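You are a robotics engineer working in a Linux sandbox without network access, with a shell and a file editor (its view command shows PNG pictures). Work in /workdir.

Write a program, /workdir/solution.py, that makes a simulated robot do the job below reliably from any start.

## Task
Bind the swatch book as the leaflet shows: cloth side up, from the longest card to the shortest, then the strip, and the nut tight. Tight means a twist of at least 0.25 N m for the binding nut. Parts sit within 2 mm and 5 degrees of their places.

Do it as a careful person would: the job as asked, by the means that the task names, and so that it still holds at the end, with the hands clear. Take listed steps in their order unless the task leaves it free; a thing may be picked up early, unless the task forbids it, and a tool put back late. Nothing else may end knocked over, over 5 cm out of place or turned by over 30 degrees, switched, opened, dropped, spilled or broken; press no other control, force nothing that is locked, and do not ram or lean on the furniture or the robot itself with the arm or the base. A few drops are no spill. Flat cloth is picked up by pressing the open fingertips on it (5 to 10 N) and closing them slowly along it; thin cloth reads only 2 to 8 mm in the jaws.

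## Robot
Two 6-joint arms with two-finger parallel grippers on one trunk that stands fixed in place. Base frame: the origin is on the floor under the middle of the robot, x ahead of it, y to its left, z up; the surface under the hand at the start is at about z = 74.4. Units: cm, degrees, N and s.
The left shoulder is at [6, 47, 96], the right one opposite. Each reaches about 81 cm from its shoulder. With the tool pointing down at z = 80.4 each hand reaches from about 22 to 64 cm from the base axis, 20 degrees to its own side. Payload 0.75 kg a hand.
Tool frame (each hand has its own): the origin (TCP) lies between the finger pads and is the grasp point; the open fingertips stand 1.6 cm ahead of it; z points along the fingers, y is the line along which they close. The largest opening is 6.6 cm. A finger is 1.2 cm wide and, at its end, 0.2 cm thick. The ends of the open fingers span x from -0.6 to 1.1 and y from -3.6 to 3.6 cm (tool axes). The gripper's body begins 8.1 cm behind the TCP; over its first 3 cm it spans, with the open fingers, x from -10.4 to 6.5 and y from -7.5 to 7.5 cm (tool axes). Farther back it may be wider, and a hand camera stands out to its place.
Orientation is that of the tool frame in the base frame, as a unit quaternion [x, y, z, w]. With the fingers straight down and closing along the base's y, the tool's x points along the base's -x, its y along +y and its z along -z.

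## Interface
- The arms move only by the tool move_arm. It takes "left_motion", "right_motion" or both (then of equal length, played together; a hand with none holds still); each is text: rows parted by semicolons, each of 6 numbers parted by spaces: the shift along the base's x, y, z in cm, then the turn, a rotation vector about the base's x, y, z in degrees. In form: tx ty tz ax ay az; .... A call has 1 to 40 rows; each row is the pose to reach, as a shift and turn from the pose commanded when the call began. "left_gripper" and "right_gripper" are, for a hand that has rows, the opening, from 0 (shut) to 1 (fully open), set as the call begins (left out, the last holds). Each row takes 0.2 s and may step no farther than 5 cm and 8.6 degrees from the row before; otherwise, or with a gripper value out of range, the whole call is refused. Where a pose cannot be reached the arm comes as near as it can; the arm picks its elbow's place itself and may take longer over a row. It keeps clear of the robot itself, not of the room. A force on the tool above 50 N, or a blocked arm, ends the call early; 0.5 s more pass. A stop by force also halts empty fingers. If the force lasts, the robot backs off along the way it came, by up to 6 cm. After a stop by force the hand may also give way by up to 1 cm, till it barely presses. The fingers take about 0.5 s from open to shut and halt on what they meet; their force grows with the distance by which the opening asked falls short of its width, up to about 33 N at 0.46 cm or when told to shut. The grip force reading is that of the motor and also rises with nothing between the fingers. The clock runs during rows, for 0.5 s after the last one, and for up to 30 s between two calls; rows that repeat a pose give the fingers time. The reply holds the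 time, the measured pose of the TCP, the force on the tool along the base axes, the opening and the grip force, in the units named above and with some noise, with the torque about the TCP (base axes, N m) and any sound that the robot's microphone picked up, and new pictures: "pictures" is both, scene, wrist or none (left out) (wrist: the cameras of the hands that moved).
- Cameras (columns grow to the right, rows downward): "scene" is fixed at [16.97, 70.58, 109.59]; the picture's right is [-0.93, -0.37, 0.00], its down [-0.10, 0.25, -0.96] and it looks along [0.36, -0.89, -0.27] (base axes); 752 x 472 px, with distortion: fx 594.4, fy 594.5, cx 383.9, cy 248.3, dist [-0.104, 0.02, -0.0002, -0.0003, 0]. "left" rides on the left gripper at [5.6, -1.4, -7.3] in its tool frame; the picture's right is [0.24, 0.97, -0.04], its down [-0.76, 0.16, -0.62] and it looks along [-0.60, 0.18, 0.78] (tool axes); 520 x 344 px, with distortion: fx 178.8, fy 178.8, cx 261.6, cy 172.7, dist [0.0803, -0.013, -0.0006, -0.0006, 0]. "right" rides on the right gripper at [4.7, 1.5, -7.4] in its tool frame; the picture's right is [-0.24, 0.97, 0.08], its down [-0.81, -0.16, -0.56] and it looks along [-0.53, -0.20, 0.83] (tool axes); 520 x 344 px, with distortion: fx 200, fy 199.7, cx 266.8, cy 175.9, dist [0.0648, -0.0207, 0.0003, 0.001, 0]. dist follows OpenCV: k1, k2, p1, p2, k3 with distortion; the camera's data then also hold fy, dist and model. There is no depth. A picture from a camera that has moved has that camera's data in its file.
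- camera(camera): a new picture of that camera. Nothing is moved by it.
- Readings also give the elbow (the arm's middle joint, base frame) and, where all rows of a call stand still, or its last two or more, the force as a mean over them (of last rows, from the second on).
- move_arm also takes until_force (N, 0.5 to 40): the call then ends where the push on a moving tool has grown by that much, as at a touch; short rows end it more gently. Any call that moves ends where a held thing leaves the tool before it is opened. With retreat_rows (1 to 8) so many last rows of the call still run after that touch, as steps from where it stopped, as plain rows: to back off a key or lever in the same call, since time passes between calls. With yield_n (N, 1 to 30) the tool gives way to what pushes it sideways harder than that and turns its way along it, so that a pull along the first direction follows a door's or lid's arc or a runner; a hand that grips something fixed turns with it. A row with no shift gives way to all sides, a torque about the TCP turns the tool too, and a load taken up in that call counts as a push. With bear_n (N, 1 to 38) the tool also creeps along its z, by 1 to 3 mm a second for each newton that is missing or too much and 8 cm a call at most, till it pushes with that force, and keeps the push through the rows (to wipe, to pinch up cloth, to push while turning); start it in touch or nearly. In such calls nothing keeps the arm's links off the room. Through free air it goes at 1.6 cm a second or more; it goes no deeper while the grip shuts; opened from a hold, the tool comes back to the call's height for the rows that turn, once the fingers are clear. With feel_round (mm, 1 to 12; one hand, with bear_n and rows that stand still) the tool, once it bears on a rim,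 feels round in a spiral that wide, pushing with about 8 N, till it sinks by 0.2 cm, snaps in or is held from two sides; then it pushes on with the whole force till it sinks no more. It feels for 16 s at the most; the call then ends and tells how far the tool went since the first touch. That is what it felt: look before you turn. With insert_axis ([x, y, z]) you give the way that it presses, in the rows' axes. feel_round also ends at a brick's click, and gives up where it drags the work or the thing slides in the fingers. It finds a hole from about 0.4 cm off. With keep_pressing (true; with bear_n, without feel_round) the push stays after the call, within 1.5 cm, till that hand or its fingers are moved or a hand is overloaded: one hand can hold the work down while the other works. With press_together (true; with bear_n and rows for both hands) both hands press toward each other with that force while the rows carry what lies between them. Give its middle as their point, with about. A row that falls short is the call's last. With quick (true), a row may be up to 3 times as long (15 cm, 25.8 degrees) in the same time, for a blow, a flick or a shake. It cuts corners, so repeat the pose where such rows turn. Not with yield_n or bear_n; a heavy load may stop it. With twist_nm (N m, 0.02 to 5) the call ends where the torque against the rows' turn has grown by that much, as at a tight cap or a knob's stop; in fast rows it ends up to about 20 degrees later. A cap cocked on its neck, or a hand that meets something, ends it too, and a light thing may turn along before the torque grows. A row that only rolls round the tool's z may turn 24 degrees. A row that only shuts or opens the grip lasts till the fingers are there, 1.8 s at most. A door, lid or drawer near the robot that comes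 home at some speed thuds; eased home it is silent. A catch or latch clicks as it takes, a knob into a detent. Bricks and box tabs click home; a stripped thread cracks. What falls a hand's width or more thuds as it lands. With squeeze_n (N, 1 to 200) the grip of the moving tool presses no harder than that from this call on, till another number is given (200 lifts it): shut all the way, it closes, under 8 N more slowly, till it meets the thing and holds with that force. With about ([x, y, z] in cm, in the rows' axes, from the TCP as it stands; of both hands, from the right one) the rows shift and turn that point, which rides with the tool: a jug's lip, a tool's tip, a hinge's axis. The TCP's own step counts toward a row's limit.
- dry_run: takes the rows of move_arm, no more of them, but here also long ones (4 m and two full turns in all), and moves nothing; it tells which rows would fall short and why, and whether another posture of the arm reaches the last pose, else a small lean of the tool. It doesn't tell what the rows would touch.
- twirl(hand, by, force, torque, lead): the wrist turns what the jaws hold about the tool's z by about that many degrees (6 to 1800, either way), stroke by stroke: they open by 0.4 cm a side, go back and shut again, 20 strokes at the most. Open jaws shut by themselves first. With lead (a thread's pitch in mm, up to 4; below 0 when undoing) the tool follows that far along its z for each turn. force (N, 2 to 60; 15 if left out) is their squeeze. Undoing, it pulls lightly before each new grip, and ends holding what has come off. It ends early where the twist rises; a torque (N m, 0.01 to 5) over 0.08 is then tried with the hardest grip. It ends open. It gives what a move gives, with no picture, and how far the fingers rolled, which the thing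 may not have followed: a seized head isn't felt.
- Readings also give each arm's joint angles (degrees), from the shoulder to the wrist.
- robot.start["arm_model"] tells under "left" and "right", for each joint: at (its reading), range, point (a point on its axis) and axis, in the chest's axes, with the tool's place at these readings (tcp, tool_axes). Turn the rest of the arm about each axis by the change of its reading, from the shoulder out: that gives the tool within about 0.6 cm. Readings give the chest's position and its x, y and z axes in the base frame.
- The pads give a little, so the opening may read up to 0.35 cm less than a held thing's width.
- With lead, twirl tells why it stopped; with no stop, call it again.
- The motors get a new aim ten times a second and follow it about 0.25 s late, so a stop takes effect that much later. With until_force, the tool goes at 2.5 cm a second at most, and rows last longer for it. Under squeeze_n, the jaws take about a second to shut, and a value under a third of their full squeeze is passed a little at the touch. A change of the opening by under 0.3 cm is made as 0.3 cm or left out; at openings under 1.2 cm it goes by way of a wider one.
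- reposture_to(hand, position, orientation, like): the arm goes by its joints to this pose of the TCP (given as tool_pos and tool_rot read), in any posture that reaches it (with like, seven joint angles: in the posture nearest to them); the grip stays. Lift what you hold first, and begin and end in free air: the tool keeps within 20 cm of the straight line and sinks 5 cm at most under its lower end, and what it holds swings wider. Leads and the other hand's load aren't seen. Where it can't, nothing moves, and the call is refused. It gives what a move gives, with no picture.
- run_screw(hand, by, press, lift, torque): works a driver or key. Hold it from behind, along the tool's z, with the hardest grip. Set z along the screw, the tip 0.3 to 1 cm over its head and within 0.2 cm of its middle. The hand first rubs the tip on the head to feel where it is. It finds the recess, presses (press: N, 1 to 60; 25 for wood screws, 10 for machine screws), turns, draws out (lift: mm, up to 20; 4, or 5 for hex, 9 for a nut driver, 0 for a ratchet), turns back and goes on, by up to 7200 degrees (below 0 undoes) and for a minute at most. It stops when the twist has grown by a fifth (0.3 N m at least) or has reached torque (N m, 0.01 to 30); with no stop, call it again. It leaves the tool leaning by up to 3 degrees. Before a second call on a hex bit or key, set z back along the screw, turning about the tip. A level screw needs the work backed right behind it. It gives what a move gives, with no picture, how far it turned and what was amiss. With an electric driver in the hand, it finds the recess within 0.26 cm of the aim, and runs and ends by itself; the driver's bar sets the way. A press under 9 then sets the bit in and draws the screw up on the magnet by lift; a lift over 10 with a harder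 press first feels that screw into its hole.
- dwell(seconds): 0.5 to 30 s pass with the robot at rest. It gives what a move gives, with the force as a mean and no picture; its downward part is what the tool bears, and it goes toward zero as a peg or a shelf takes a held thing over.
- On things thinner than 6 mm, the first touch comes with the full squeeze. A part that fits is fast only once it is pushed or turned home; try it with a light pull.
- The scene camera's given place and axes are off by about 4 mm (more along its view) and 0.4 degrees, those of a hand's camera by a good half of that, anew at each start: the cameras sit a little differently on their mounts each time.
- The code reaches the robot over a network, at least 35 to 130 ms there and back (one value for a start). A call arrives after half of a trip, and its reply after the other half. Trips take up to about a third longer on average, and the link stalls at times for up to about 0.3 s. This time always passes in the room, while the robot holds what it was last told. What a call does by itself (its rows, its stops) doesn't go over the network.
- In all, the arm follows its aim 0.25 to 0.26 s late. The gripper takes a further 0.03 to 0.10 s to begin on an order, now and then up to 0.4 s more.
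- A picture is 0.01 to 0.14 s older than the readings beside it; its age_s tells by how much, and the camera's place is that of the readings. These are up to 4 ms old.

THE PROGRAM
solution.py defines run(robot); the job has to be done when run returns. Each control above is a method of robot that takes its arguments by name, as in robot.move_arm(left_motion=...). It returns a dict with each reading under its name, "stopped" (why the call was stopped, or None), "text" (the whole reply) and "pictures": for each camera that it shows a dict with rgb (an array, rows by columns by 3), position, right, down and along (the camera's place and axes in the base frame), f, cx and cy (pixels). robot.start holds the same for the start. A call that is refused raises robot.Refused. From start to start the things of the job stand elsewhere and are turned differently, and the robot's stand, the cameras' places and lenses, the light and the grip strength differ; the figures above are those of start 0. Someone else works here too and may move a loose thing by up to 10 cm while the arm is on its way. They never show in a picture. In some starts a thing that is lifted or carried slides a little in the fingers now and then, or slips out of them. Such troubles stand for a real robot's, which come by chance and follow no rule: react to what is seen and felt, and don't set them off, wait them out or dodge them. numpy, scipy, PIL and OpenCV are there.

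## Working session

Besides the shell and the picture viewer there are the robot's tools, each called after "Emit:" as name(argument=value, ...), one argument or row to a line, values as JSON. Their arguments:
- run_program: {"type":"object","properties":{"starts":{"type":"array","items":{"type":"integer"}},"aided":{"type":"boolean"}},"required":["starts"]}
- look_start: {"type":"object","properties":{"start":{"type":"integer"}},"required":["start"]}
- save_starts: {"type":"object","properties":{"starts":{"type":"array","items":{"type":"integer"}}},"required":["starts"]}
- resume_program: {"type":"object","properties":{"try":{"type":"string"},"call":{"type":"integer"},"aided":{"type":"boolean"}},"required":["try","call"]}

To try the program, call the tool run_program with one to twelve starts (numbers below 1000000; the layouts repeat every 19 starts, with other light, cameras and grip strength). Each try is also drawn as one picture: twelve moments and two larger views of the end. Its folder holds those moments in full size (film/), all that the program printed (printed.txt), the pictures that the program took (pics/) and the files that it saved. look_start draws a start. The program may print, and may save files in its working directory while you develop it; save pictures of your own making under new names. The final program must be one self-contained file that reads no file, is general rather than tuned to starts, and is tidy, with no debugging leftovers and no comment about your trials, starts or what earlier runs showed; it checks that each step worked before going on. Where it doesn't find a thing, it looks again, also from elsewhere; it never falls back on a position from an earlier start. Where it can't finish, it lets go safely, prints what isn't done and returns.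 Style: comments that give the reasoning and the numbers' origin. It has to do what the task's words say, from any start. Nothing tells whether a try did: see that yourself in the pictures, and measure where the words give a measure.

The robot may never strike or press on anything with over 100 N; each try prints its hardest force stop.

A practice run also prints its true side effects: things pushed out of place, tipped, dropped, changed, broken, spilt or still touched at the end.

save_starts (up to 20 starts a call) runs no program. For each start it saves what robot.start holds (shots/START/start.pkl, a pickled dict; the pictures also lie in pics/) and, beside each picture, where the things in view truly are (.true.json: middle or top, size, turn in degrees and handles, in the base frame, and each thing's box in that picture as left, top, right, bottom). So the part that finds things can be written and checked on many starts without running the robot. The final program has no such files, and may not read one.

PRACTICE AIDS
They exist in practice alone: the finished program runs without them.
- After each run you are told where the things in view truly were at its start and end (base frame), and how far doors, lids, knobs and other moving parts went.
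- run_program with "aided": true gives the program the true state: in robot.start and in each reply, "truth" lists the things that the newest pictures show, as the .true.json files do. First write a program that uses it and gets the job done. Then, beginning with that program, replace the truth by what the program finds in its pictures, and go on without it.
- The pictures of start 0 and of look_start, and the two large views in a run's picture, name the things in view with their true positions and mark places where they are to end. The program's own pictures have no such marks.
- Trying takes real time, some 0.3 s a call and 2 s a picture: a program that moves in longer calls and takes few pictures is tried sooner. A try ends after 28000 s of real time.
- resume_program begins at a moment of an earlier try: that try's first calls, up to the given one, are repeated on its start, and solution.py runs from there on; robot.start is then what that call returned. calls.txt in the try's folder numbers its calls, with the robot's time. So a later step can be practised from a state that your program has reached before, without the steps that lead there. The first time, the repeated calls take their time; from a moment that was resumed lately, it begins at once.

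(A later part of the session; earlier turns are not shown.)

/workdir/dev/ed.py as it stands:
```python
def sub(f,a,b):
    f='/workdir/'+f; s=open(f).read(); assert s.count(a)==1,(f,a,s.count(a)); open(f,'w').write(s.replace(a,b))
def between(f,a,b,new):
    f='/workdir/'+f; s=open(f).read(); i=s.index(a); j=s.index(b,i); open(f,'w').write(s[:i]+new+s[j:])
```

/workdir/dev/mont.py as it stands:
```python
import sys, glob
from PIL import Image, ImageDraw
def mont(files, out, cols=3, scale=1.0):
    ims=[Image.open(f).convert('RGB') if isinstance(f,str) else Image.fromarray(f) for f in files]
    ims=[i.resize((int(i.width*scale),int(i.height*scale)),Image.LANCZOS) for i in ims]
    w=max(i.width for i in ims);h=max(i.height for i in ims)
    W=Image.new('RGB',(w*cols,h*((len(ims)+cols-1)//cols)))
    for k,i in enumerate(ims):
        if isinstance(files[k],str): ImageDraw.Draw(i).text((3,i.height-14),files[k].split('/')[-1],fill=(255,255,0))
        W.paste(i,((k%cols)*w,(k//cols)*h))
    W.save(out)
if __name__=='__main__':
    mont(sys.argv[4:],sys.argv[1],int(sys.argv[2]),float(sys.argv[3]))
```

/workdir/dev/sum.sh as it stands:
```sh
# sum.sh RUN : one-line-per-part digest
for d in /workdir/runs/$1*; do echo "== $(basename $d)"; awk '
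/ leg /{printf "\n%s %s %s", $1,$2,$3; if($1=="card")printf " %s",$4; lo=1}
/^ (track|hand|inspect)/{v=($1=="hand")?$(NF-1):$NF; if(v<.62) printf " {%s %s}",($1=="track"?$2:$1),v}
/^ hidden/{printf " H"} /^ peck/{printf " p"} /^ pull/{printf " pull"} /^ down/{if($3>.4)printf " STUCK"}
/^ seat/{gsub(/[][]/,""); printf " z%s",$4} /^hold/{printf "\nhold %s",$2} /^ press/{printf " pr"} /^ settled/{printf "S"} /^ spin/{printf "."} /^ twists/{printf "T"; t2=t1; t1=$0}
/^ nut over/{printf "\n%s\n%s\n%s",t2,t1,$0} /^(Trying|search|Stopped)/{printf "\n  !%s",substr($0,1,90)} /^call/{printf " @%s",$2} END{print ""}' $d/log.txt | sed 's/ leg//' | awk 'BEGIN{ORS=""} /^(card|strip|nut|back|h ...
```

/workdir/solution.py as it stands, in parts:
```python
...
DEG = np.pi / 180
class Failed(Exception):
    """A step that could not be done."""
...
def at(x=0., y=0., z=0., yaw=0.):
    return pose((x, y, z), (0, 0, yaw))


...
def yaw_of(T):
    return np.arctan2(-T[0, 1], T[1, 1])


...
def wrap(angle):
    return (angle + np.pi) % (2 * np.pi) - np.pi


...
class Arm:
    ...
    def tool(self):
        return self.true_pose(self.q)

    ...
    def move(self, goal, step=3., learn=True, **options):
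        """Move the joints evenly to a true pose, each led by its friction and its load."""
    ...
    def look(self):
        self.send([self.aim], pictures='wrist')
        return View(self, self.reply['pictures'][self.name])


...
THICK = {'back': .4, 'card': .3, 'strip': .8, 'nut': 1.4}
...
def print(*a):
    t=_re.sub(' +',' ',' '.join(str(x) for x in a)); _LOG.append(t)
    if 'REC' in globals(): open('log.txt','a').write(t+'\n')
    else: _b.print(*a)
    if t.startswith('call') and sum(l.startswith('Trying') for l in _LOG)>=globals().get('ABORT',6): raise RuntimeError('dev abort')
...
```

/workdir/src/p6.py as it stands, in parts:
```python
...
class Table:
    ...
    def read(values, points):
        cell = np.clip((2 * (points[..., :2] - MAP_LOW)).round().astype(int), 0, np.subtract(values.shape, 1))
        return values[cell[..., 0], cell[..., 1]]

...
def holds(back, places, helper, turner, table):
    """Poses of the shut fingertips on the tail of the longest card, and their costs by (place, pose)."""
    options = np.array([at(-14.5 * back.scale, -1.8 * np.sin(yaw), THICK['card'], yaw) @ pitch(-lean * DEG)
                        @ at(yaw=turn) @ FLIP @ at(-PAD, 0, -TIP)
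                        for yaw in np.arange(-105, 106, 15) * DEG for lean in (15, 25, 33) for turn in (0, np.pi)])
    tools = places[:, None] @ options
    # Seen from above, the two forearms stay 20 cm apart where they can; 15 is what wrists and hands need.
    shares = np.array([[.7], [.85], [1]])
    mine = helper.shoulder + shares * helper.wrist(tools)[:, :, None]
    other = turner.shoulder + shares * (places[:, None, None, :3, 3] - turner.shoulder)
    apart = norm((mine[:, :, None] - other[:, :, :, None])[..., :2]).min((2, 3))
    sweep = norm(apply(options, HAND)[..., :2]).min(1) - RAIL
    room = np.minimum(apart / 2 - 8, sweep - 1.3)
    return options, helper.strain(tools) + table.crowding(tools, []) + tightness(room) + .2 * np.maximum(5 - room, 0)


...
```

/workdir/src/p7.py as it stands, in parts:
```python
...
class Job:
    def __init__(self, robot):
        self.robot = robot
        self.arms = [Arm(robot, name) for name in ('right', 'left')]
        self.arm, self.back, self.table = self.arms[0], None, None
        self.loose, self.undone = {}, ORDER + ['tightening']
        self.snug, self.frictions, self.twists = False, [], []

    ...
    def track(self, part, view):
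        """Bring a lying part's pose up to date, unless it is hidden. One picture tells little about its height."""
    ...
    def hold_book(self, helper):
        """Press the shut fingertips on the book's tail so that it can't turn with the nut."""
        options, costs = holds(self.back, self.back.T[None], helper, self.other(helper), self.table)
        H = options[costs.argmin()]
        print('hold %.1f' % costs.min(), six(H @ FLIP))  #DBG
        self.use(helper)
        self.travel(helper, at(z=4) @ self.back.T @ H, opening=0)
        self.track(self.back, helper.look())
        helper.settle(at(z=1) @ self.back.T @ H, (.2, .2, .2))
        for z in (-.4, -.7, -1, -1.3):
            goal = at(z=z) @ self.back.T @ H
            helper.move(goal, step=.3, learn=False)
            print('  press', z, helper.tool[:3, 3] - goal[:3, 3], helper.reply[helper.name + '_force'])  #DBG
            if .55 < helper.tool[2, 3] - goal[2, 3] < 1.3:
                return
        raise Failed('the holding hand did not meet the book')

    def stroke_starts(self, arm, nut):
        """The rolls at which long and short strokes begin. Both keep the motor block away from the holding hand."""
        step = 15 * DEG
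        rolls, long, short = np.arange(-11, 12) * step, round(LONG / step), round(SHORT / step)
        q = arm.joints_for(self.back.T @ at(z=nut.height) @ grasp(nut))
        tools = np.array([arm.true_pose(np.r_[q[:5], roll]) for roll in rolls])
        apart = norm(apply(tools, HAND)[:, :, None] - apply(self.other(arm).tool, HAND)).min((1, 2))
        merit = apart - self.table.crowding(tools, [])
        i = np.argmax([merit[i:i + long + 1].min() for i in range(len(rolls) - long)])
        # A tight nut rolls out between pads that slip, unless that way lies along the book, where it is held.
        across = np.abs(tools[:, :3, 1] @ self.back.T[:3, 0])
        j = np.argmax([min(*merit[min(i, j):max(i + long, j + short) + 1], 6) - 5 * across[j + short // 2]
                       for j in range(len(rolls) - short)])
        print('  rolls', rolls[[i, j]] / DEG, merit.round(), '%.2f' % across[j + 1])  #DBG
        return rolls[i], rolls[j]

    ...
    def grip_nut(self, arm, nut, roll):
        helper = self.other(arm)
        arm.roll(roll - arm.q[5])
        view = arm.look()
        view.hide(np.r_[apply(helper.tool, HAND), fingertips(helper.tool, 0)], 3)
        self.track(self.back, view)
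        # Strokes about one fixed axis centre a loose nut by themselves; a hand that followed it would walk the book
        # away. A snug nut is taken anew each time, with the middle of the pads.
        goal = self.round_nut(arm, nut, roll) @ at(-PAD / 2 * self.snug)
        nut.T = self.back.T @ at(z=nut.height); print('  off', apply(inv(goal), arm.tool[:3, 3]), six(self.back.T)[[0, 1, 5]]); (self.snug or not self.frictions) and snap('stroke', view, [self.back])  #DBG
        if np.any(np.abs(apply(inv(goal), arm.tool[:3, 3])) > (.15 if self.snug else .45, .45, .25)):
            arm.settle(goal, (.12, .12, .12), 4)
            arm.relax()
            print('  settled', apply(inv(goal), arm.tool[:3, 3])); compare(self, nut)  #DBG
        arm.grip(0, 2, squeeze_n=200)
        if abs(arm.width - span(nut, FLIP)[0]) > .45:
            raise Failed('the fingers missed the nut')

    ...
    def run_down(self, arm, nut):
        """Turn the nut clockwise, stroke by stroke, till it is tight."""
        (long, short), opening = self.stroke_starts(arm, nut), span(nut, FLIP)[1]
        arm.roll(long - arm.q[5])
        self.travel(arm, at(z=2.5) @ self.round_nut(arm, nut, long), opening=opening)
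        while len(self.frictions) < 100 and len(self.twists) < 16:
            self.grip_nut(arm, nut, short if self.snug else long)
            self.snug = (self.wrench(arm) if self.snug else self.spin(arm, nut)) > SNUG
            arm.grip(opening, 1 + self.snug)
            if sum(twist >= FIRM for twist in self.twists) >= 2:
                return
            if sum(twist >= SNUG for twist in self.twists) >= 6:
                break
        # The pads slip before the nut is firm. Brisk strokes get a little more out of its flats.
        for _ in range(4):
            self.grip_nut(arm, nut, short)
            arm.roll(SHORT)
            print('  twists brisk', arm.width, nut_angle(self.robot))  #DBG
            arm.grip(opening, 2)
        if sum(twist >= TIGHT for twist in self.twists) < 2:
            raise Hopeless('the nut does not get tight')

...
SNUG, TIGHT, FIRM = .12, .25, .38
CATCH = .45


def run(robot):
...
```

```bash
cd /workdir && for d in runs/028* runs/029* runs/030*; do echo "$d: $(grep '^hold' $d/log.txt | head -1) | $(grep '^ press' $d/log.txt | tail -1)"; grep '^ off' $d/log.txt | awk '{gsub(/[][]/,""); printf "%d ", $NF} END{print ""}'; done
```

```text
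runs/028_start0: hold 3.6 [ -15.11 -2.34 1.81 30.13 23.12 -101.72] |  press -0.4 [ 0.25 -0.18 0.75] [-8.2, 6.1, 8.0]
-164 -164 -162 -163 -163 -163 -163 -163 -163 -164 -162 -164 -163 -163 -163 -163 -164 -164 -164 -164 -163 -165 -164 -165 
runs/028_start4: hold 0.2 [-14.85 0. 1.48 -0. -33. -0. ] |  press -0.4 [0.4 0.36 0.64] [-5.9, -6.6, 13.6]
88 89 89 88 88 88 89 89 88 89 89 89 89 89 89 90 89 88 88 88 88 
runs/029_start10: hold 0.1 [-15.45 0. 1.48 -0. -33. -0. ] |  press -0.4 [ 0.4 -0.33 0.63] [-5.1, 6.6, 14.4]
-86 -85 -84 -84 -85 -85 -85 -85 -85 -84 -84 -83 -84 -84 -84 -84 -84 -82 -82 -83 -82 -83 
runs/029_start11: hold 0.0 [-16.27 0.76 1.48 -4.32 -32.81 -14.58] |  press -0.4 [0.19 0.13 0.68] [-10.1, -8.3, 12.2]
138 139 138 139 139 139 140 140 140 139 141 140 140 140 140 140 140 140 139 139 138 138 137 138 139 138 138 
runs/029_start5: hold 0.0 [-16.47 0.76 1.48 -4.32 -32.81 -14.58] |  press -0.4 [0.59 0.52 0.74] [-6.8, -4.7, 13.7]
89 91 92 92 91 91 91 91 91 92 93 93 93 93 92 93 92 92 92 90 
runs/029_start6: hold 0.3 [-15.88 2.53 1.48 -17.26 -29.9 -58.27] |  press -0.4 [0.2 0.11 0.68] [-11.7, -7.7, 9.2]
167 167 167 166 167 167 167 167 167 167 166 167 167 167 168 167 167 166 166 166 
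runs/030_start12: hold 0.2 [-15.2 0. 1.48 -0. -33. -0. ] |  press -0.4 [0.3 0.12 0.72] [-10.7, -8.1, 10.2]
131 132 132 132 132 132 132 132 132 132 132 132 132 132 132 132 132 132 131 131 130 130 129 129 128 128 128 
runs/030_start14: hold 0.3 [-16.06 2.07 1.48 -12.95 -31.27 -43.72] |  press -0.4 [0.39 0.28 0.72] [-6.3, -4.3, 6.8]
171 171 171 172 172 172 172 172 173 173 173 172 173 173 174 174 174 174 174 173 173 172 172 172 172 172 
runs/030_start3: hold 0.1 [-16.02 -1.46 1.48 8.64 -32.23 29.16] |  press -0.4 [0.3 0.22 0.72] [-8.9, -5.8, 8.2]
-148 -147 -148 -148 -148 -148 -148 -147 -148 -148 -149 -148 -148 -148 -148 -147 -149 -148 -150 -155 -175 154 152 150 150 148 146 145 144 145 
runs/030_start7: hold 0.0 [-15.93 0. 1.48 -0. -33. -0. ] |  press -0.4 [0.57 0.47 0.73] [-5.4, -3.6, 11.4]
79 80 80 80 79 79 81 81 83 82 81 82 82 83 84 82 83 82 82 82 82 81 81 80 81 81 81 81 81 
runs/030_start8: hold 0.3 [-15. -0.76 1.48 4.32 -32.81 14.58] |  press -0.4 [ 0.28 -0.22 0.64] [-6.3, 4.2, 6.0]
-145 -144 -146 -145 -145 -146 -146 -145 -145 -145 -145 -145 -145 -144 -146 -145 -145 -145 -147 
runs/030_start9: hold 0.4 [-14.51 -0.76 1.48 4.32 -32.81 14.58] |  press -0.4 [ 0.26 -0.13 0.69] [-7.3, 6.5, 10.7]
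-162 -162 -162 -163 -162 -163 -163 -163 -163 -163 -161 -164 -162 -160 -161 -162 -161 -162 -162 -161 -161 -162 -162 
```

```bash
cd /workdir/dev && python3 - <<'E'
from ed import *
sub('src/p6.py',"at(-14.5 * back.scale, -1.8 * np.sin(yaw), THICK['card'], yaw)","at(-14.5 * back.scale, .3 - 1.5 * np.sin(yaw), THICK['card'], yaw)")
between('src/p7.py',"        for z in (-.4, -.7, -1, -1.3):","    def stroke_starts","""        for z in np.arange(-.4, -2, -.3):
            goal = at(z=z) @ self.back.T @ H
            helper.move(goal, step=.3, learn=False)
            print('  press', z, helper.tool[:3, 3] - goal[:3, 3], helper.reply[helper.name + '_force'])  #DBG
            if helper.reply[helper.name + '_force'][2] > HOLD_FORCE:
                break
        if not -.35 < (helper.tool - self.back.T @ H)[2, 3] < .8:
            raise Failed('the holding hand did not meet the book')

""")
sub('src/p7.py',"""        while len(self.frictions) < 100 and len(self.twists) < 16:
            self.grip_nut(arm, nut, short if self.snug else long)
""","""        while len(self.frictions) < 100 and len(self.twists) < 16:
            self.grip_nut(arm, nut, short if self.snug else long)
""")
sub('src/p7.py',"""        self.track(self.back, view)
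        # Strokes""","""        self.track(self.back, view)
        if abs(wrap(yaw_of(self.back.T) - self.held_yaw)) > 5 * DEG:
            raise Failed('the book slides from under the holding hand')
        # Strokes""")
sub('src/p7.py',"""        self.track(self.back, helper.look())
""","""        self.track(self.back, helper.look())
        self.held_yaw = yaw_of(self.back.T)
""")
sub('src/p7.py',"self.snug, self.frictions, self.twists = False, [], []","self.snug, self.frictions, self.twists, self.held_yaw = False, [], [], None")
sub('src/p7.py',"CATCH = .45\n","CATCH = .45\nHOLD_FORCE = 14\n")
E
cd .. && sh dev/mk.sh && python3 -c "import ast;ast.parse(open('solution.py').read())"
```

```text
(no output)
```

Emit:
run_program(
  starts=[15,16,17,18,70,3],
  aided=true,
)

```text
start 15: the program ran to its end; ended at 1010 s after 666 calls; force stops 0; side effects: none; picture: runs/031_start15/film.png
truly, at the start (base frame, cm): swatch book back middle [39.6, 6.4, 75.9], turned -92.0 degrees; green satin swatch middle [50.7, -3.2, 75.7], turned -74.0 degrees; cream cotton swatch middle [37.7, 23.8, 75.7], turned -86.0 degrees; red satin swatch middle [54.1, -11.1, 75.7], turned -89.0 degrees; grey wool swatch middle [38.2, -13.7, 75.7], turned -74.0 degrees; purple lining swatch middle [54.6, 25.6, 75.7], turned 92.0 degrees; black crepe swatch middle [35.0, -5.7, 75.7], turned 87.0 degrees; binding strip middle [52.7, 17.6, 75.9], turned -10.0 degrees; binding nut middle [31.5, -12.2, 75.1], turned 148.0 degrees; card rest middle [46.0, -8.3, 74.8], turned -81.0 degrees; orange tray middle [41.7, -27.6, 75.3], turned -144.0 degrees; card rest middle [45.1, 20.1, 74.8], turned -82.0 degrees; tension nut middle [35.5, -43.0, 74.7], turned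 -77.0 degrees; jar lid middle [41.2, 42.8, 75.2], turned -31.0 degrees
truly, at the end (base frame, cm): swatch book back middle [37.4, 3.4, 75.9], turned 98.0 degrees; green satin swatch middle [37.2, 3.3, 74.6], turned 97.0 degrees; cream cotton swatch middle [36.2, 3.1, 74.9], turned 97.0 degrees; red satin swatch middle [35.3, 3.2, 75.2], turned 98.0 degrees; grey wool swatch middle [34.3, 3.0, 75.4], turned 98.0 degrees; purple lining swatch middle [33.4, 2.9, 75.7], turned 98.0 degrees; black crepe swatch middle [32.5, 2.8, 76.0], turned 98.0 degrees; binding strip middle [30.7, 2.5, 76.5], turned 98.0 degrees; binding nut middle [30.7, 2.4, 77.5], turned -150.0 degrees; tension nut middle [35.5, -43.0, 74.7], turned -77.0 degrees; orange tray middle [41.7, -27.6, 75.3], turned -144.0 degrees; jar lid middle [41.2, 42.8, 75.2], turned -31.0 degrees; chalk jar middle [45.4, 47.6, 76.5], turned -50.0 degrees; card rest middle [45.4, 20.1, 74.8], turned -82.0 degrees; nozzle slider middle [36.0, 55.8, 75.4], turned -94.0 degrees; bobbin winder middle [49.0, -54.5, 78.7], turned -117.0 degrees
VERDICT ok ['the fingers did not get down beside the nut'] ['The swatch book is bound.']

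start 16: the program ran to its end; ended at 1010 s after 682 calls; force stops 0; side effects: none; picture: runs/031_start16/film.png
truly, at the start (base frame, cm): swatch book back middle [35.9, 1.1, 75.8], turned -93.0 degrees; green satin swatch middle [44.0, 22.1, 75.6], turned 74.0 degrees; cream cotton swatch middle [34.7, -11.8, 75.6], turned 92.0 degrees; red satin swatch middle [42.2, 12.3, 75.6], turned -110.0 degrees; grey wool swatch middle [28.8, 16.7, 75.6], turned 82.0 degrees; purple lining swatch middle [48.4, -10.4, 75.6], turned -83.0 degrees; black crepe swatch middle [30.0, 25.6, 75.6], turned -109.0 degrees; binding strip middle [48.3, -19.2, 75.9], turned 158.0 degrees; binding nut middle [44.7, -26.8, 74.5], turned -150.0 degrees; card rest middle [37.7, 18.8, 74.7], turned -107.0 degrees; card rest middle [40.9, -15.9, 74.7], turned -85.0 degrees; puffer bulb middle [50.1, 39.7, 76.8], turned -115.0 degrees; jar lid middle [33.2, 42.8, 75.1], turned -112.0 degrees; orange tray middle [41.4, -40.9, 75.2], turned -148.0 degrees; leaflet middle [66.7, -4.9, 87.7], turned -86.0 degrees; chalk jar middle [41.6, 49.5, 76.3], turned -86.0 degrees
truly, at the end (base frame, cm): swatch book back middle [35.3, 1.6, 75.8], turned 71.0 degrees; green satin swatch middle [34.9, 1.8, 74.5], turned 71.0 degrees; cream cotton swatch middle [34.0, 2.1, 74.7], turned 71.0 degrees; red satin swatch middle [33.1, 2.3, 75.0], turned 71.0 degrees; grey wool swatch middle [32.2, 2.6, 75.3], turned 71.0 degrees; purple lining swatch middle [31.4, 2.9, 75.6], turned 71.0 degrees; black crepe swatch middle [30.5, 3.2, 75.9], turned 71.0 degrees; binding strip middle [28.8, 3.8, 76.4], turned -109.0 degrees; binding nut middle [28.7, 3.8, 77.4], turned -38.0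 degrees; nozzle slider middle [26.3, 45.2, 75.2], turned -91.0 degrees; jar lid middle [33.2, 42.8, 75.1], turned -112.0 degrees; orange tray middle [41.4, -40.9, 75.2], turned -148.0 degrees; card rest middle [37.7, 18.8, 74.7], turned -107.0 degrees; tension nut middle [33.0, -56.1, 74.6], turned -32.0 degrees; puffer bulb middle [50.1, 39.7, 76.8], turned -115.0 degrees; card rest middle [40.9, -15.8, 74.7], turned -85.0 degrees
VERDICT ok ['the book slides from under the holding hand'] ['The swatch book is bound.']

start 17: the program ran to its end; ended at 864 s after 564 calls; force stops 0; side effects: none; picture: runs/031_start17/film.png
truly, at the start (base frame, cm): swatch book back middle [49.6, 4.2, 76.2], turned -87.0 degrees; green satin swatch middle [57.1, 24.0, 75.8], turned -97.0 degrees; cream cotton swatch middle [43.5, -6.4, 75.8], turned 85.0 degrees; red satin swatch middle [59.4, 15.3, 75.8], turned 91.0 degrees; grey wool swatch middle [43.5, 15.2, 75.8], turned 86.0 degrees; purple lining swatch middle [58.2, -9.0, 75.8], turned 86.0 degrees; black crepe swatch middle [41.4, 24.1, 75.8], turned 76.0 degrees; binding strip middle [51.4, -17.3, 76.0], turned -117.0 degrees; binding nut middle [55.3, -23.6, 74.7], turned 46.0 degrees; card rest middle [48.9, -11.5, 74.8], turned -101.0 degrees; orange tray middle [47.0, -33.7, 75.3], turned -136.0 degrees; card rest middle [51.7, 19.4, 74.8], turned -89.0 degrees; nozzle slider middle [40.5, 44.0, 75.2], turned -47.0 degrees
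truly, at the end (base frame, cm): swatch book back middle [42.3, 2.8, 76.2], turned 101.0 degrees; green satin swatch middle [42.0, 2.7, 74.6], turned 101.0 degrees; cream cotton swatch middle [40.9, 2.3, 74.9], turned 100.0 degrees; red satin swatch middle [39.9, 2.2, 75.2], turned 100.0 degrees; grey wool swatch middle [38.8, 2.2, 75.6], turned 103.0 degrees; purple lining swatch middle [37.7, 1.9, 75.9], turned 103.0 degrees; black crepe swatch middle [36.7, 1.7, 76.2], turned 103.0 degrees; binding strip middle [34.7, 1.3, 76.8], turned 101.0 degrees; binding nut middle [34.7, 1.2, 78.0], turned -33.0 degrees; tension nut middle [31.8, -51.2, 74.7], turned -129.0 degrees; nozzle slider middle [40.5, 44.0, 75.2], turned -47.0 degrees; orange tray middle [47.0, -33.7, 75.3], turned -136.0 degrees; card rest middle [51.7, 19.4, 74.8], turned -89.0 degrees; jar lid middle [54.8, 45.3, 75.1], turned -147.0 degrees; card rest middle [49.0, -11.7, 74.8], turned -100.0 degrees; bobbin winder middle [51.6, -59.2, 79.3], turned -108.0 degrees
VERDICT ok [] ['The swatch book is bound.']

start 18: the program ran to its end; ended at 907 s after 635 calls; force stops 0; side effects: none; picture: runs/031_start18/film.png
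truly, at the start (base frame, cm): swatch book back middle [32.5, -0.9, 75.3], turned 87.0 degrees; green satin swatch middle [48.5, -18.1, 75.0], turned 86.0 degrees; cream cotton swatch middle [29.3, 20.6, 75.0], turned 95.0 degrees; red satin swatch middle [50.0, -27.6, 75.0], turned 81.0 degrees; grey wool swatch middle [34.3, -25.7, 75.0], turned 80.0 degrees; purple lining swatch middle [45.6, 21.4, 75.0], turned -92.0 degrees; black crepe swatch middle [32.7, -17.0, 75.0], turned -103.0 degrees; binding strip middle [43.0, 12.8, 75.3], turned -84.0 degrees; binding nut middle [51.8, 5.0, 73.9], turned 95.0 degrees; card rest middle [36.7, 16.5, 74.0], turned -84.0 degrees; card rest middle [42.8, -22.2, 74.0], turned -94.0 degrees; jar lid middle [40.6, 34.0, 74.3], turned -130.0 degrees; orange tray middle [34.9, -43.5, 74.3], turned -104.0 degrees; nozzle slider middle [28.7, 38.6, 74.5], turned -43.0 degrees; chalk jar middle [36.2, 44.3, 75.6], turned -64.0 degrees; puffer bulb middle [42.9, 45.3, 76.0], turned -37.0 degrees
truly, at the end (base frame, cm): swatch book back middle [35.2, -2.2, 75.3], turned 76.0 degrees; green satin swatch middle [34.8, -1.9, 73.8], turned 77.0 degrees; cream cotton swatch middle [33.8, -1.7, 74.1], turned 77.0 degrees; red satin swatch middle [32.8, -1.6, 74.4], turned 77.0 degrees; grey wool swatch middle [31.8, -1.2, 74.8], turned 76.0 degrees; purple lining swatch middle [30.6, -1.0, 75.1], turned 76.0 degrees; black crepe swatch middle [29.7, -0.8, 75.4], turned 76.0 degrees; binding strip middle [27.7, -0.3, 76.0], turned 76.0 degrees; binding nut middle [27.6, -0.3, 77.1], turned -109.0 degrees; nozzle slider middle [28.7, 38.6, 74.5], turned -43.0 degrees; orange tray middle [34.9, -43.5, 74.3], turned -104.0 degrees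; jar lid middle [40.6, 34.0, 74.3], turned -130.0 degrees; puffer bulb middle [42.9, 45.3, 76.0], turned -37.0 degrees; card rest middle [36.7, 16.5, 74.0], turned -84.0 degrees; card rest middle [42.8, -22.2, 74.0], turned -94.0 degrees; tension nut middle [26.2, -59.5, 73.9], turned -145.0 degrees
VERDICT ok [] ['The swatch book is bound.']

start 70: the program ran to its end; ended at 822 s after 588 calls; force stops 0; side effects: none; picture: runs/031_start70/film.png
truly, at the start (base frame, cm): swatch book back middle [41.9, -0.2, 76.6], turned 111.0 degrees; green satin swatch middle [53.2, 24.8, 76.3], turned 84.0 degrees; cream cotton swatch middle [43.5, -16.0, 76.3], turned 126.0 degrees; red satin swatch middle [55.2, 14.5, 76.3], turned 85.0 degrees; grey wool swatch middle [39.0, 15.9, 76.3], turned 92.0 degrees; purple lining swatch middle [57.3, -7.5, 76.3], turned 116.0 degrees; black crepe swatch middle [36.8, 25.4, 76.3], turned 102.0 degrees; binding strip middle [59.2, -17.6, 76.6], turned -147.0 degrees; binding nut middle [31.4, -16.5, 75.3], turned -176.0 degrees; card rest middle [51.7, -16.4, 75.4], turned -60.0 degrees; orange tray middle [43.0, -40.1, 75.9], turned -92.0 degrees; card rest middle [47.5, 19.8, 75.4], turned -94.0 degrees; nozzle slider middle [34.7, 41.4, 76.0], turned -84.0 degrees; tension nut middle [38.7, -55.1, 75.3], turned -65.0 degrees; jar lid middle [46.9, 44.7, 75.9], turned -44.0 degrees
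truly, at the end (base frame, cm): swatch book back middle [42.9, 0.2, 76.6], turned 113.0 degrees; green satin swatch middle [42.7, -0.1, 75.3], turned 111.0 degrees; cream cotton swatch middle [41.8, -0.5, 75.5], turned 111.0 degrees; red satin swatch middle [40.9, -0.7, 75.8], turned 111.0 degrees; grey wool swatch middle [40.0, -1.0, 76.1], turned 111.0 degrees; purple lining swatch middle [39.1, -1.3, 76.4], turned 111.0 degrees; black crepe swatch middle [38.3, -1.7, 76.6], turned 112.0 degrees; binding strip middle [36.6, -2.3, 77.1], turned -68.0 degrees; binding nut middle [36.6, -2.4, 78.2], turned -61.0 degrees; nozzle slider middle [34.7, 41.4, 76.0], turned -84.0 degrees; orange tray middle [43.0, -40.1, 75.9], turned -92.0 degrees; chalk jar middle [42.5, 50.4, 77.1], turned -54.0 degrees; jar lid middle [46.9, 44.7, 75.9], turned -44.0 degrees; tension nut middle [38.7, -55.1, 75.3], turned -65.0 degrees; card rest middle [47.5, 19.8, 75.4], turned -94.0 degrees; puffer bulb middle [53.0, 47.8, 77.5], turned -109.0 degrees
VERDICT ok [] ['The swatch book is bound.']

start 3: the program ran to its end; ended at 991 s after 702 calls; force stops 0; side effects: none; picture: runs/031_start3/film.png
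truly, at the start (base frame, cm): swatch book back middle [51.6, 4.0, 75.2], turned -92.0 degrees; green satin swatch middle [57.8, 23.4, 74.8], turned -114.0 degrees; cream cotton swatch middle [40.3, -10.6, 74.8], turned 79.0 degrees; red satin swatch middle [58.0, 14.0, 74.8], turned -112.0 degrees; grey wool swatch middle [43.3, 17.5, 74.8], turned 88.0 degrees; purple lining swatch middle [56.4, -11.9, 74.8], turned -90.0 degrees; black crepe swatch middle [43.5, 26.6, 74.8], turned 84.0 degrees; binding strip middle [50.2, -20.7, 75.0], turned 81.0 degrees; binding nut middle [36.6, -18.5, 75.4], turned 123.0 degrees; card rest middle [46.5, -15.5, 73.8], turned -96.0 degrees; card rest middle [51.9, 20.2, 73.8], turned -104.0 degrees; jar lid middle [57.0, 36.4, 74.2], turned -57.0 degrees; chalk jar middle [54.5, 44.1, 75.4], turned -90.0 degrees; nozzle slider middle [46.5, 49.6, 74.3], turned -134.0 degrees; orange tray middle [37.8, -38.9, 74.3], turned -95.0 degrees; puffer bulb middle [65.8, 45.8, 75.8], turned -50.0 degrees
truly, at the end (base frame, cm): swatch book back middle [42.4, 3.2, 75.2], turned 123.0 degrees; green satin swatch middle [42.2, 3.0, 73.7], turned 123.0 degrees; cream cotton swatch middle [41.3, 2.4, 74.0], turned 123.0 degrees; red satin swatch middle [40.4, 1.9, 74.3], turned 123.0 degrees; grey wool swatch middle [39.5, 1.3, 74.6], turned 123.0 degrees; purple lining swatch middle [38.7, 0.8, 74.9], turned 123.0 degrees; black crepe swatch middle [37.8, 0.2, 75.2], turned 123.0 degrees; binding strip middle [36.1, -0.9, 75.8], turned 123.0 degrees; binding nut middle [36.1, -1.0, 76.9], turned -10.0 degrees; orange tray middle [37.8, -38.9, 74.3], turned -95.0 degrees; tension nut middle [33.0, -49.4, 73.8], turned -134.0 degrees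; nozzle slider middle [46.5, 49.6, 74.3], turned -134.0 degrees; card rest middle [46.5, -15.5, 73.8], turned -96.0 degrees; card rest middle [51.9, 20.2, 73.8], turned -104.0 degrees; chalk jar middle [54.5, 44.1, 75.4], turned -90.0 degrees; jar lid middle [57.0, 36.4, 74.2], turned -57.0 degrees
VERDICT ok ['stopped in row 6 (right hand): the held thing '] ['The swatch book is bound.']
```

```bash
cd /workdir && sh dev/sum.sh 031 | cut -c1-700; for d in runs/031*; do echo "$d: $(grep -E '^hold|^ press' $d/log.txt | cut -c1-70| tr '\n' '|')"; grep '^ off' $d/log.txt | awk '{gsub(/[][]/,""); printf "%d ", $NF} END{print ""}'; done
```

```text
== 031_start15
 | back 0.0 | card 1 4.6 | card 1 0.0 p p z0.13 | card 2 0.0 {hand 0.61} p p z-0.01 | card 3 4.3 | card 3 0.0 p z0.11 | card 4 0.0 p z0.05 | card 5 0.0 p z0.09 | card 6 0.0 p p z0.08 | strip 0.0 p z0.19 | nut 0.0
  !Trying again: the fingers did not get down beside the nut @399
  !search nut None [ 31.61 -12.11 75.78 0. 0. 0.17] | nut 0.0 p p pull z0.59 | hold 0.7 pr pr pr pr prS......S......S.......S...STTT
 twists [0.2 0.26 0.34 0.34 0.38 0.4 ] 2.18 angle before 212
 twists [0.4 0.37] 2.18 angle before 240
 nut over strip 0.13
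== 031_start16
 | back 0.1 | card 1 0.0 p p p z0.15 | card 2 0.0 {hand 0.43} {hand 0.58} {hand 0.59} p p {hand 0.59} STUCK {hand 0.58} H z0.05 | card 3 0.0 {hand 0.60} p z0.2 | card 4 0.3 p z0.12 | card 5 0.1 p z0.01 | card 6 0.0 p p z0.1 | strip 0.0 p p z0.11 | nut 0.0 p p pull z0.54 | hold 0.4 pr pr pr prS.....S......S........S. {back 0.61}. {back 0.61}ST {back 0.58}
  !Trying again: the book slides from under the holding hand @549
  !search back None [ 28.08 2.92 74.34 0.29 0.1 163.07] | hold 0.4 pr pr pr pr prST {back 0.57}ST {back 0.59}STSTST {back 0.59}ST {back 0.61}T {back 0.58}T {back 0.59}T
 twists brisk 2.25 angle before 109
 twists brisk 2.25 angle before 109
 nut over strip 0.07
== 031_start17
 | back 3.8 | card 1 1.8 p p p z0.03 | card 2 0.0 {hand 0.54} p p z0.04 | card 3 0.3 p p z-0.02 | card 4 0.0 p p z0. | card 5 3.7 p p p p p z0.04 | card 6 0.0 p z0.02 | strip 0.0 {hand 0.60} p z0.17 | nut 0.0 p p pull z0.71 | hold 0.3 pr pr pr pr prS....S.....S..S....S.S.STTT
 twists [0.33 0.4 0.39] 2.52 angle before 118
 twists [0.2 0.21 0.38 0.43] 2.48 angle before 131
 nut over strip -0.44
== 031_start18
 | back 0.0 {hand 0.54} | card 1 0.0 p p z0.07 | card 2 3.1 p H z0.12 | card 3 0.0 p z0.1 | card 4 0.0 p z-0.02 | card 5 0.0 p p z0.08 | card 6 0.0 p p z0.09 | strip 0.0 p z0.15 | nut 5.4 {nut 0.39} {nut 0.57} | nut 0.1 p pull z0.75 | hold 0.1 pr pr pr prS..........S........ {back 0.60}ST {back 0.59}T {back 0.56}ST {back 0.59}TST {back 0.54}ST {back 0.58}ST {back 0.58}T {back 0.60}T {back 0.56}T
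 twists brisk 2.5 angle before 184
 twists brisk 2.5 angle before 185
 nut over strip 0.06
== 031_start3
 | back 5.2 | card 1 6.2 | card 1 0.0 {back 0.60} p z0.2 | card 2 0.0 {hand 0.61} p z0.11 | card 3 5.2 | card 3 0.0 p z0.17 | card 4 0.0 p p z0.18 | card 5 4.7
  !Trying again: stopped in row 6 (right hand): the held thing left the tool; the commanded p @276
  !search card 5 None [ 59.52 -12.05 74.85 0. 0. -0.51] | card 5 4.7 | card 5 0.0 p z0.08 | card 6 0.0 p p z0.12 | strip 0.0 p p z0.16 | nut 0.0 p p pull z0.78 | hold 0.1 pr pr pr prS..........S........STTTTTTTTTT
 twists brisk 2.49 angle before 134
 twists brisk 2.49 angle before 134
 nut over strip 0.28
== 031_start70
 | card 1 0.1 p p STUCK z0.05 | card 2 0.0 {hand 0.57} p z0.01 | card 3 0.1 {hand 0.59} {hand 0.60} p {hand 0.58} p z0.12 | card 4 0.3 p z0.09 | card 5 1.8 p z0.06 | card 6 0.1 p z0.12 | strip 1.1 p p p z0.13 | nut 0.0 p p pull z0.42 | hold 0.5 pr pr pr pr prS...........S....S....STTTTTTTTTT
 twists brisk 2.18 angle before 173
 twists brisk 2.18 angle before 173
 nut over strip 0.01
runs/031_start15: hold 0.7 [-14.07 -1.97 1.48 17.26 -29.9 58.27]| press -0.4 [ 0.15 -0.14 0.56] [-7.8, 5.8, 6.9]| press -0.7 [ 0.26 -0.25 0.81] [-0.5, 2.9, 9.3]| press -0.9999999999999999 [ 0.3 -0.37 1.1 ] [-11.3, 8.0, 12.1]| press -1.2999999999999998 [ 0.36 -0.47 1.39] [-8.4, 5.0, 13.1]| press -1.5999999999999996 [ 0.43 -0.59 1.66] [3.5, 0.0, 16.7]|
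-175 -174 -174 -174 -174 -174 -175 -174 -173 -172 -173 -173 -173 -172 -173 -173 -173 -173 -173 -172 -170 -171 -171 -171 -171 
runs/031_start16: hold 0.4 [-14.65 1.61 1.48 -8.64 -32.23 -29.16]| press -0.4 [0.03 0.11 0.72] [-9.2, -7.7, 12.3]| press -0.7 [0.44 0.44 1. ] [-4.6, -5.3, 10.2]| press -0.9999999999999999 [0.49 0.53 1.31] [-1.8, -1.0, 11.3]| press -1.2999999999999998 [0.5 0.57 1.59] [-6.6, -5.8, 16.2]|hold 0.4 [-14.65 1.61 1.48 -8.64 -32.23 -29.16]| press -0.4 [0.29 0.22 0.75] [-12.5, -11.0, 7.3]| press -0.7 [0.31 0.27 1.05] [-7.8, -7.9, 10.7]| press -0.9999999999999999 [0.32 0.32 1.34] [-7.9, -5.9, 12.9]| press -1.2999999999999998 [0.49 0.63 1.6 ] [1.3, 0.3, 12.0]| press -1.5999999999999996 [0.46 0.65 1.89] [8.6, 6.5, 14.1]|
158 159 159 159 159 159 160 160 160 160 160 160 161 160 161 160 160 161 161 161 161 161 164 163 163 163 162 162 163 161 161 
runs/031_start17: hold 0.3 [-16.06 -1.97 1.48 17.26 -29.9 58.27]| press -0.4 [ 0.28 -0.21 0.69] [-10.7, 6.6, 9.0]| press -0.7 [ 0.32 -0.27 0.96] [7.6, -3.5, 10.0]| press -0.9999999999999999 [ 0.34 -0.37 1.25] [-9.8, 6.5, 13.7]| press -1.2999999999999998 [ 0.49 -0.51 1.54] [5.7, -2.6, 13.2]| press -1.5999999999999996 [ 0.61 -0.66 1.82] [4.1, -2.4, 15.9]|
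-170 -168 -167 -167 -167 -166 -167 -168 -167 -168 -167 -168 -166 -168 -167 -167 -166 -166 -166 -167 
runs/031_start18: hold 0.1 [-16.18 2.15 1.48 -12.95 -31.27 -43.72]| press -0.4 [0.38 0.29 0.62] [-6.0, -5.4, 8.7]| press -0.7 [0.4 0.33 0.89] [0.8, 0.7, 10.8]| press -0.9999999999999999 [0.41 0.35 1.2 ] [-5.6, -4.9, 13.9]| press -1.2999999999999998 [0.43 0.46 1.47] [2.8, 0.6, 16.5]|
165 166 166 166 166 166 166 166 166 165 166 167 166 166 166 167 166 166 167 167 167 166 166 166 166 166 165 165 
runs/031_start3: hold 0.1 [-16.01 -1.01 1.48 8.64 -32.23 29.16]| press -0.4 [ 0.29 -0.24 0.67] [-11.3, 5.9, 8.6]| press -0.7 [ 0.36 -0.36 0.92] [6.1, -2.6, 9.2]| press -0.9999999999999999 [ 0.4 -0.4 1.22] [1.7, -0.1, 10.9]| press -1.2999999999999998 [ 0.45 -0.46 1.52] [-7.0, 5.8, 14.2]|
-146 -145 -145 -145 -145 -145 -145 -145 -145 -145 -145 -143 -145 -144 -145 -145 -145 -145 -146 -147 -147 -148 -148 -148 -148 -148 -147 -147 
runs/031_start70: hold 0.5 [-14.28 -1.55 1.48 12.95 -31.27 43.72]| press -0.4 [ 0.37 -0.25 0.66] [-5.8, 4.4, 5.7]| press -0.7 [ 0.37 -0.26 0.91] [2.4, 0.1, 7.6]| press -0.9999999999999999 [ 0.41 -0.29 1.2 ] [7.4, -3.7, 10.0]| press -1.2999999999999998 [ 0.53 -0.5 1.47] [-11.1, 10.7, 11.3]| press -1.5999999999999996 [ 0.56 -0.59 1.78] [-0.1, -0.3, 14.5]|
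-156 -155 -156 -156 -156 -156 -157 -157 -157 -156 -157 -157 -156 -156 -155 -156 -155 -155 -156 -156 -156 -157 -158 -158 -158 -158 -158 -158 -158 
```

```bash
cd /workdir && tail -8 runs/031_start17/log.txt; ls runs/031_start17/d*.jpg | tail -2; grep -n "twists" runs/031_start{16,18,70,3}/log.txt | cut -d: -f1,3 | sed 's/runs.031_//;s/.log.txt//'; cat dev/m.py
```

```text
 twists [0.33 0.4 0.39] 2.52 angle before 118
 track back [ 0.05 -0.23 -0. -0.95] 0.66
 off [-0.1 -0.08 -0.14] [ 34.85 1. -167.25]
 twists [0.2 0.21 0.38 0.43] 2.48 angle before 131
 inspect 0.76
 true [-0.05 0.12 4.37] seen [-0.16 -0.05 3.83] book [ 0.31 -0.13 0.09]
 nut over strip -0.44
The swatch book is bound.
runs/031_start17/d042.jpg
runs/031_start17/d043.jpg
start16: twists [0.24 0.2 0.1 0.17 0.18 0.23] 2.21 angle before 30
start16: twists [0.22 0.24 0.28 0.24 0.36 0.29] 2.21 angle before 58
start16: twists [0.35 0.24 0.2 0.09 0.12 0.34] 2.19 angle before 86
start16: twists [0.33 0.35 0.3 0.39 0.27 0.14] 2.25 angle before 90
start16: twists [0.09 0.22 0.33 0.33 0.22 0.22] 2.25 angle before 100
start16: twists [0.08 0.16 0.3 0.36 0.29 0.24] 2.25 angle before 102
start16: twists brisk 2.23 angle before 103
start16: twists brisk 2.25 angle before 109
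start16: twists brisk 2.25 angle before 109
start16: twists brisk 2.25 angle before 109
start18: twists [0.08 0.21 0.26 0.22 0.25 0.26] 2.5 angle before 133
start18: twists [0.33 0.31 0.33 0.31 0.35 0.37] 2.5 angle before 152
start18: twists [0.34 0.24 0.19 0.15 0.14 0.31] 2.5 angle before 179
start18: twists [0.37 0.27 0.26 0.09 0.08 0.32] 2.46 angle before 180
start18: twists [0.36 0.25 0.26 0.16 0.04 0.24] 2.46 angle before 181
start18: twists [0.41 0.31 0.23 0.18 0.07 0.15] 2.5 angle before 181
start18: twists brisk 2.5 angle before 182
start18: twists brisk 2.5 angle before 183
start18: twists brisk 2.5 angle before 184
start18: twists brisk 2.5 angle before 185
start70: twists [0.16 0.25 0.26 0.26 0.24 0.09] 2.18 angle before 107
start70: twists [0.14 0.26 0.23 0.27 0.26 0.31] 2.16 angle before 127
start70: twists [0.35 0.35 0.39 0.34 0.31 0.2 ] 2.21 angle before 146
start70: twists [0.19 0.04 0.21 0.41 0.33 0.35] 2.21 angle before 163
start70: twists [0.21 0.22 0.12 0.23 0.43 0.3 ] 2.21 angle before 168
start70: twists [0.22 0.2 0.11 0.18 0.32 0.42] 2.18 angle before 169
start70: twists brisk 2.18 angle before 171
start70: twists brisk 2.18 angle before 172
start70: twists brisk 2.18 angle before 173
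start70: twists brisk 2.18 angle before 173
start3: twists [0.3 0.22 0.12 0.1 0.08 0.31] 2.43 angle before 119
start3: twists [0.35 0.36 0.26 0.16 0.1 0.04] 2.43 angle before 120
start3: twists [0.26 0.32 0.26 0.21 0.09 0.02] 2.46 angle before 126
start3: twists [0.11 0.32 0.27 0.22 0.11 0.01] 2.46 angle before 129
start3: twists [0.18 0.27 0.26 0.26 0.12 0.04] 2.46 angle before 129
start3: twists [0.12 0.27 0.35 0.24 0.2 0.09] 2.46 angle before 129
start3: twists brisk 2.49 angle before 130
start3: twists brisk 2.49 angle before 134
start3: twists brisk 2.49 angle before 134
start3: twists brisk 2.49 angle before 134
import sys,glob,cv2
from mont import mont
d=glob.glob(f'/workdir/runs/{sys.argv[1]}*')[0]; N=sys.argv[2:]
ims=[cv2.imread(f'{d}/d{int(n):03d}.jpg')[...,::-1] for n in N]
k=1 if len(N)==1 else .75 if len(N)<=4 else .5
mont([cv2.resize(i,None,fx=k,fy=k,interpolation=cv2.INTER_AREA) for i in ims],'/workdir/v/a.png',1 if k==1 else 2 if k==.75 else 3)
```

```bash
cd /workdir/dev && python3 m.py 031_start17 42 43
```

```text
(no output)
```

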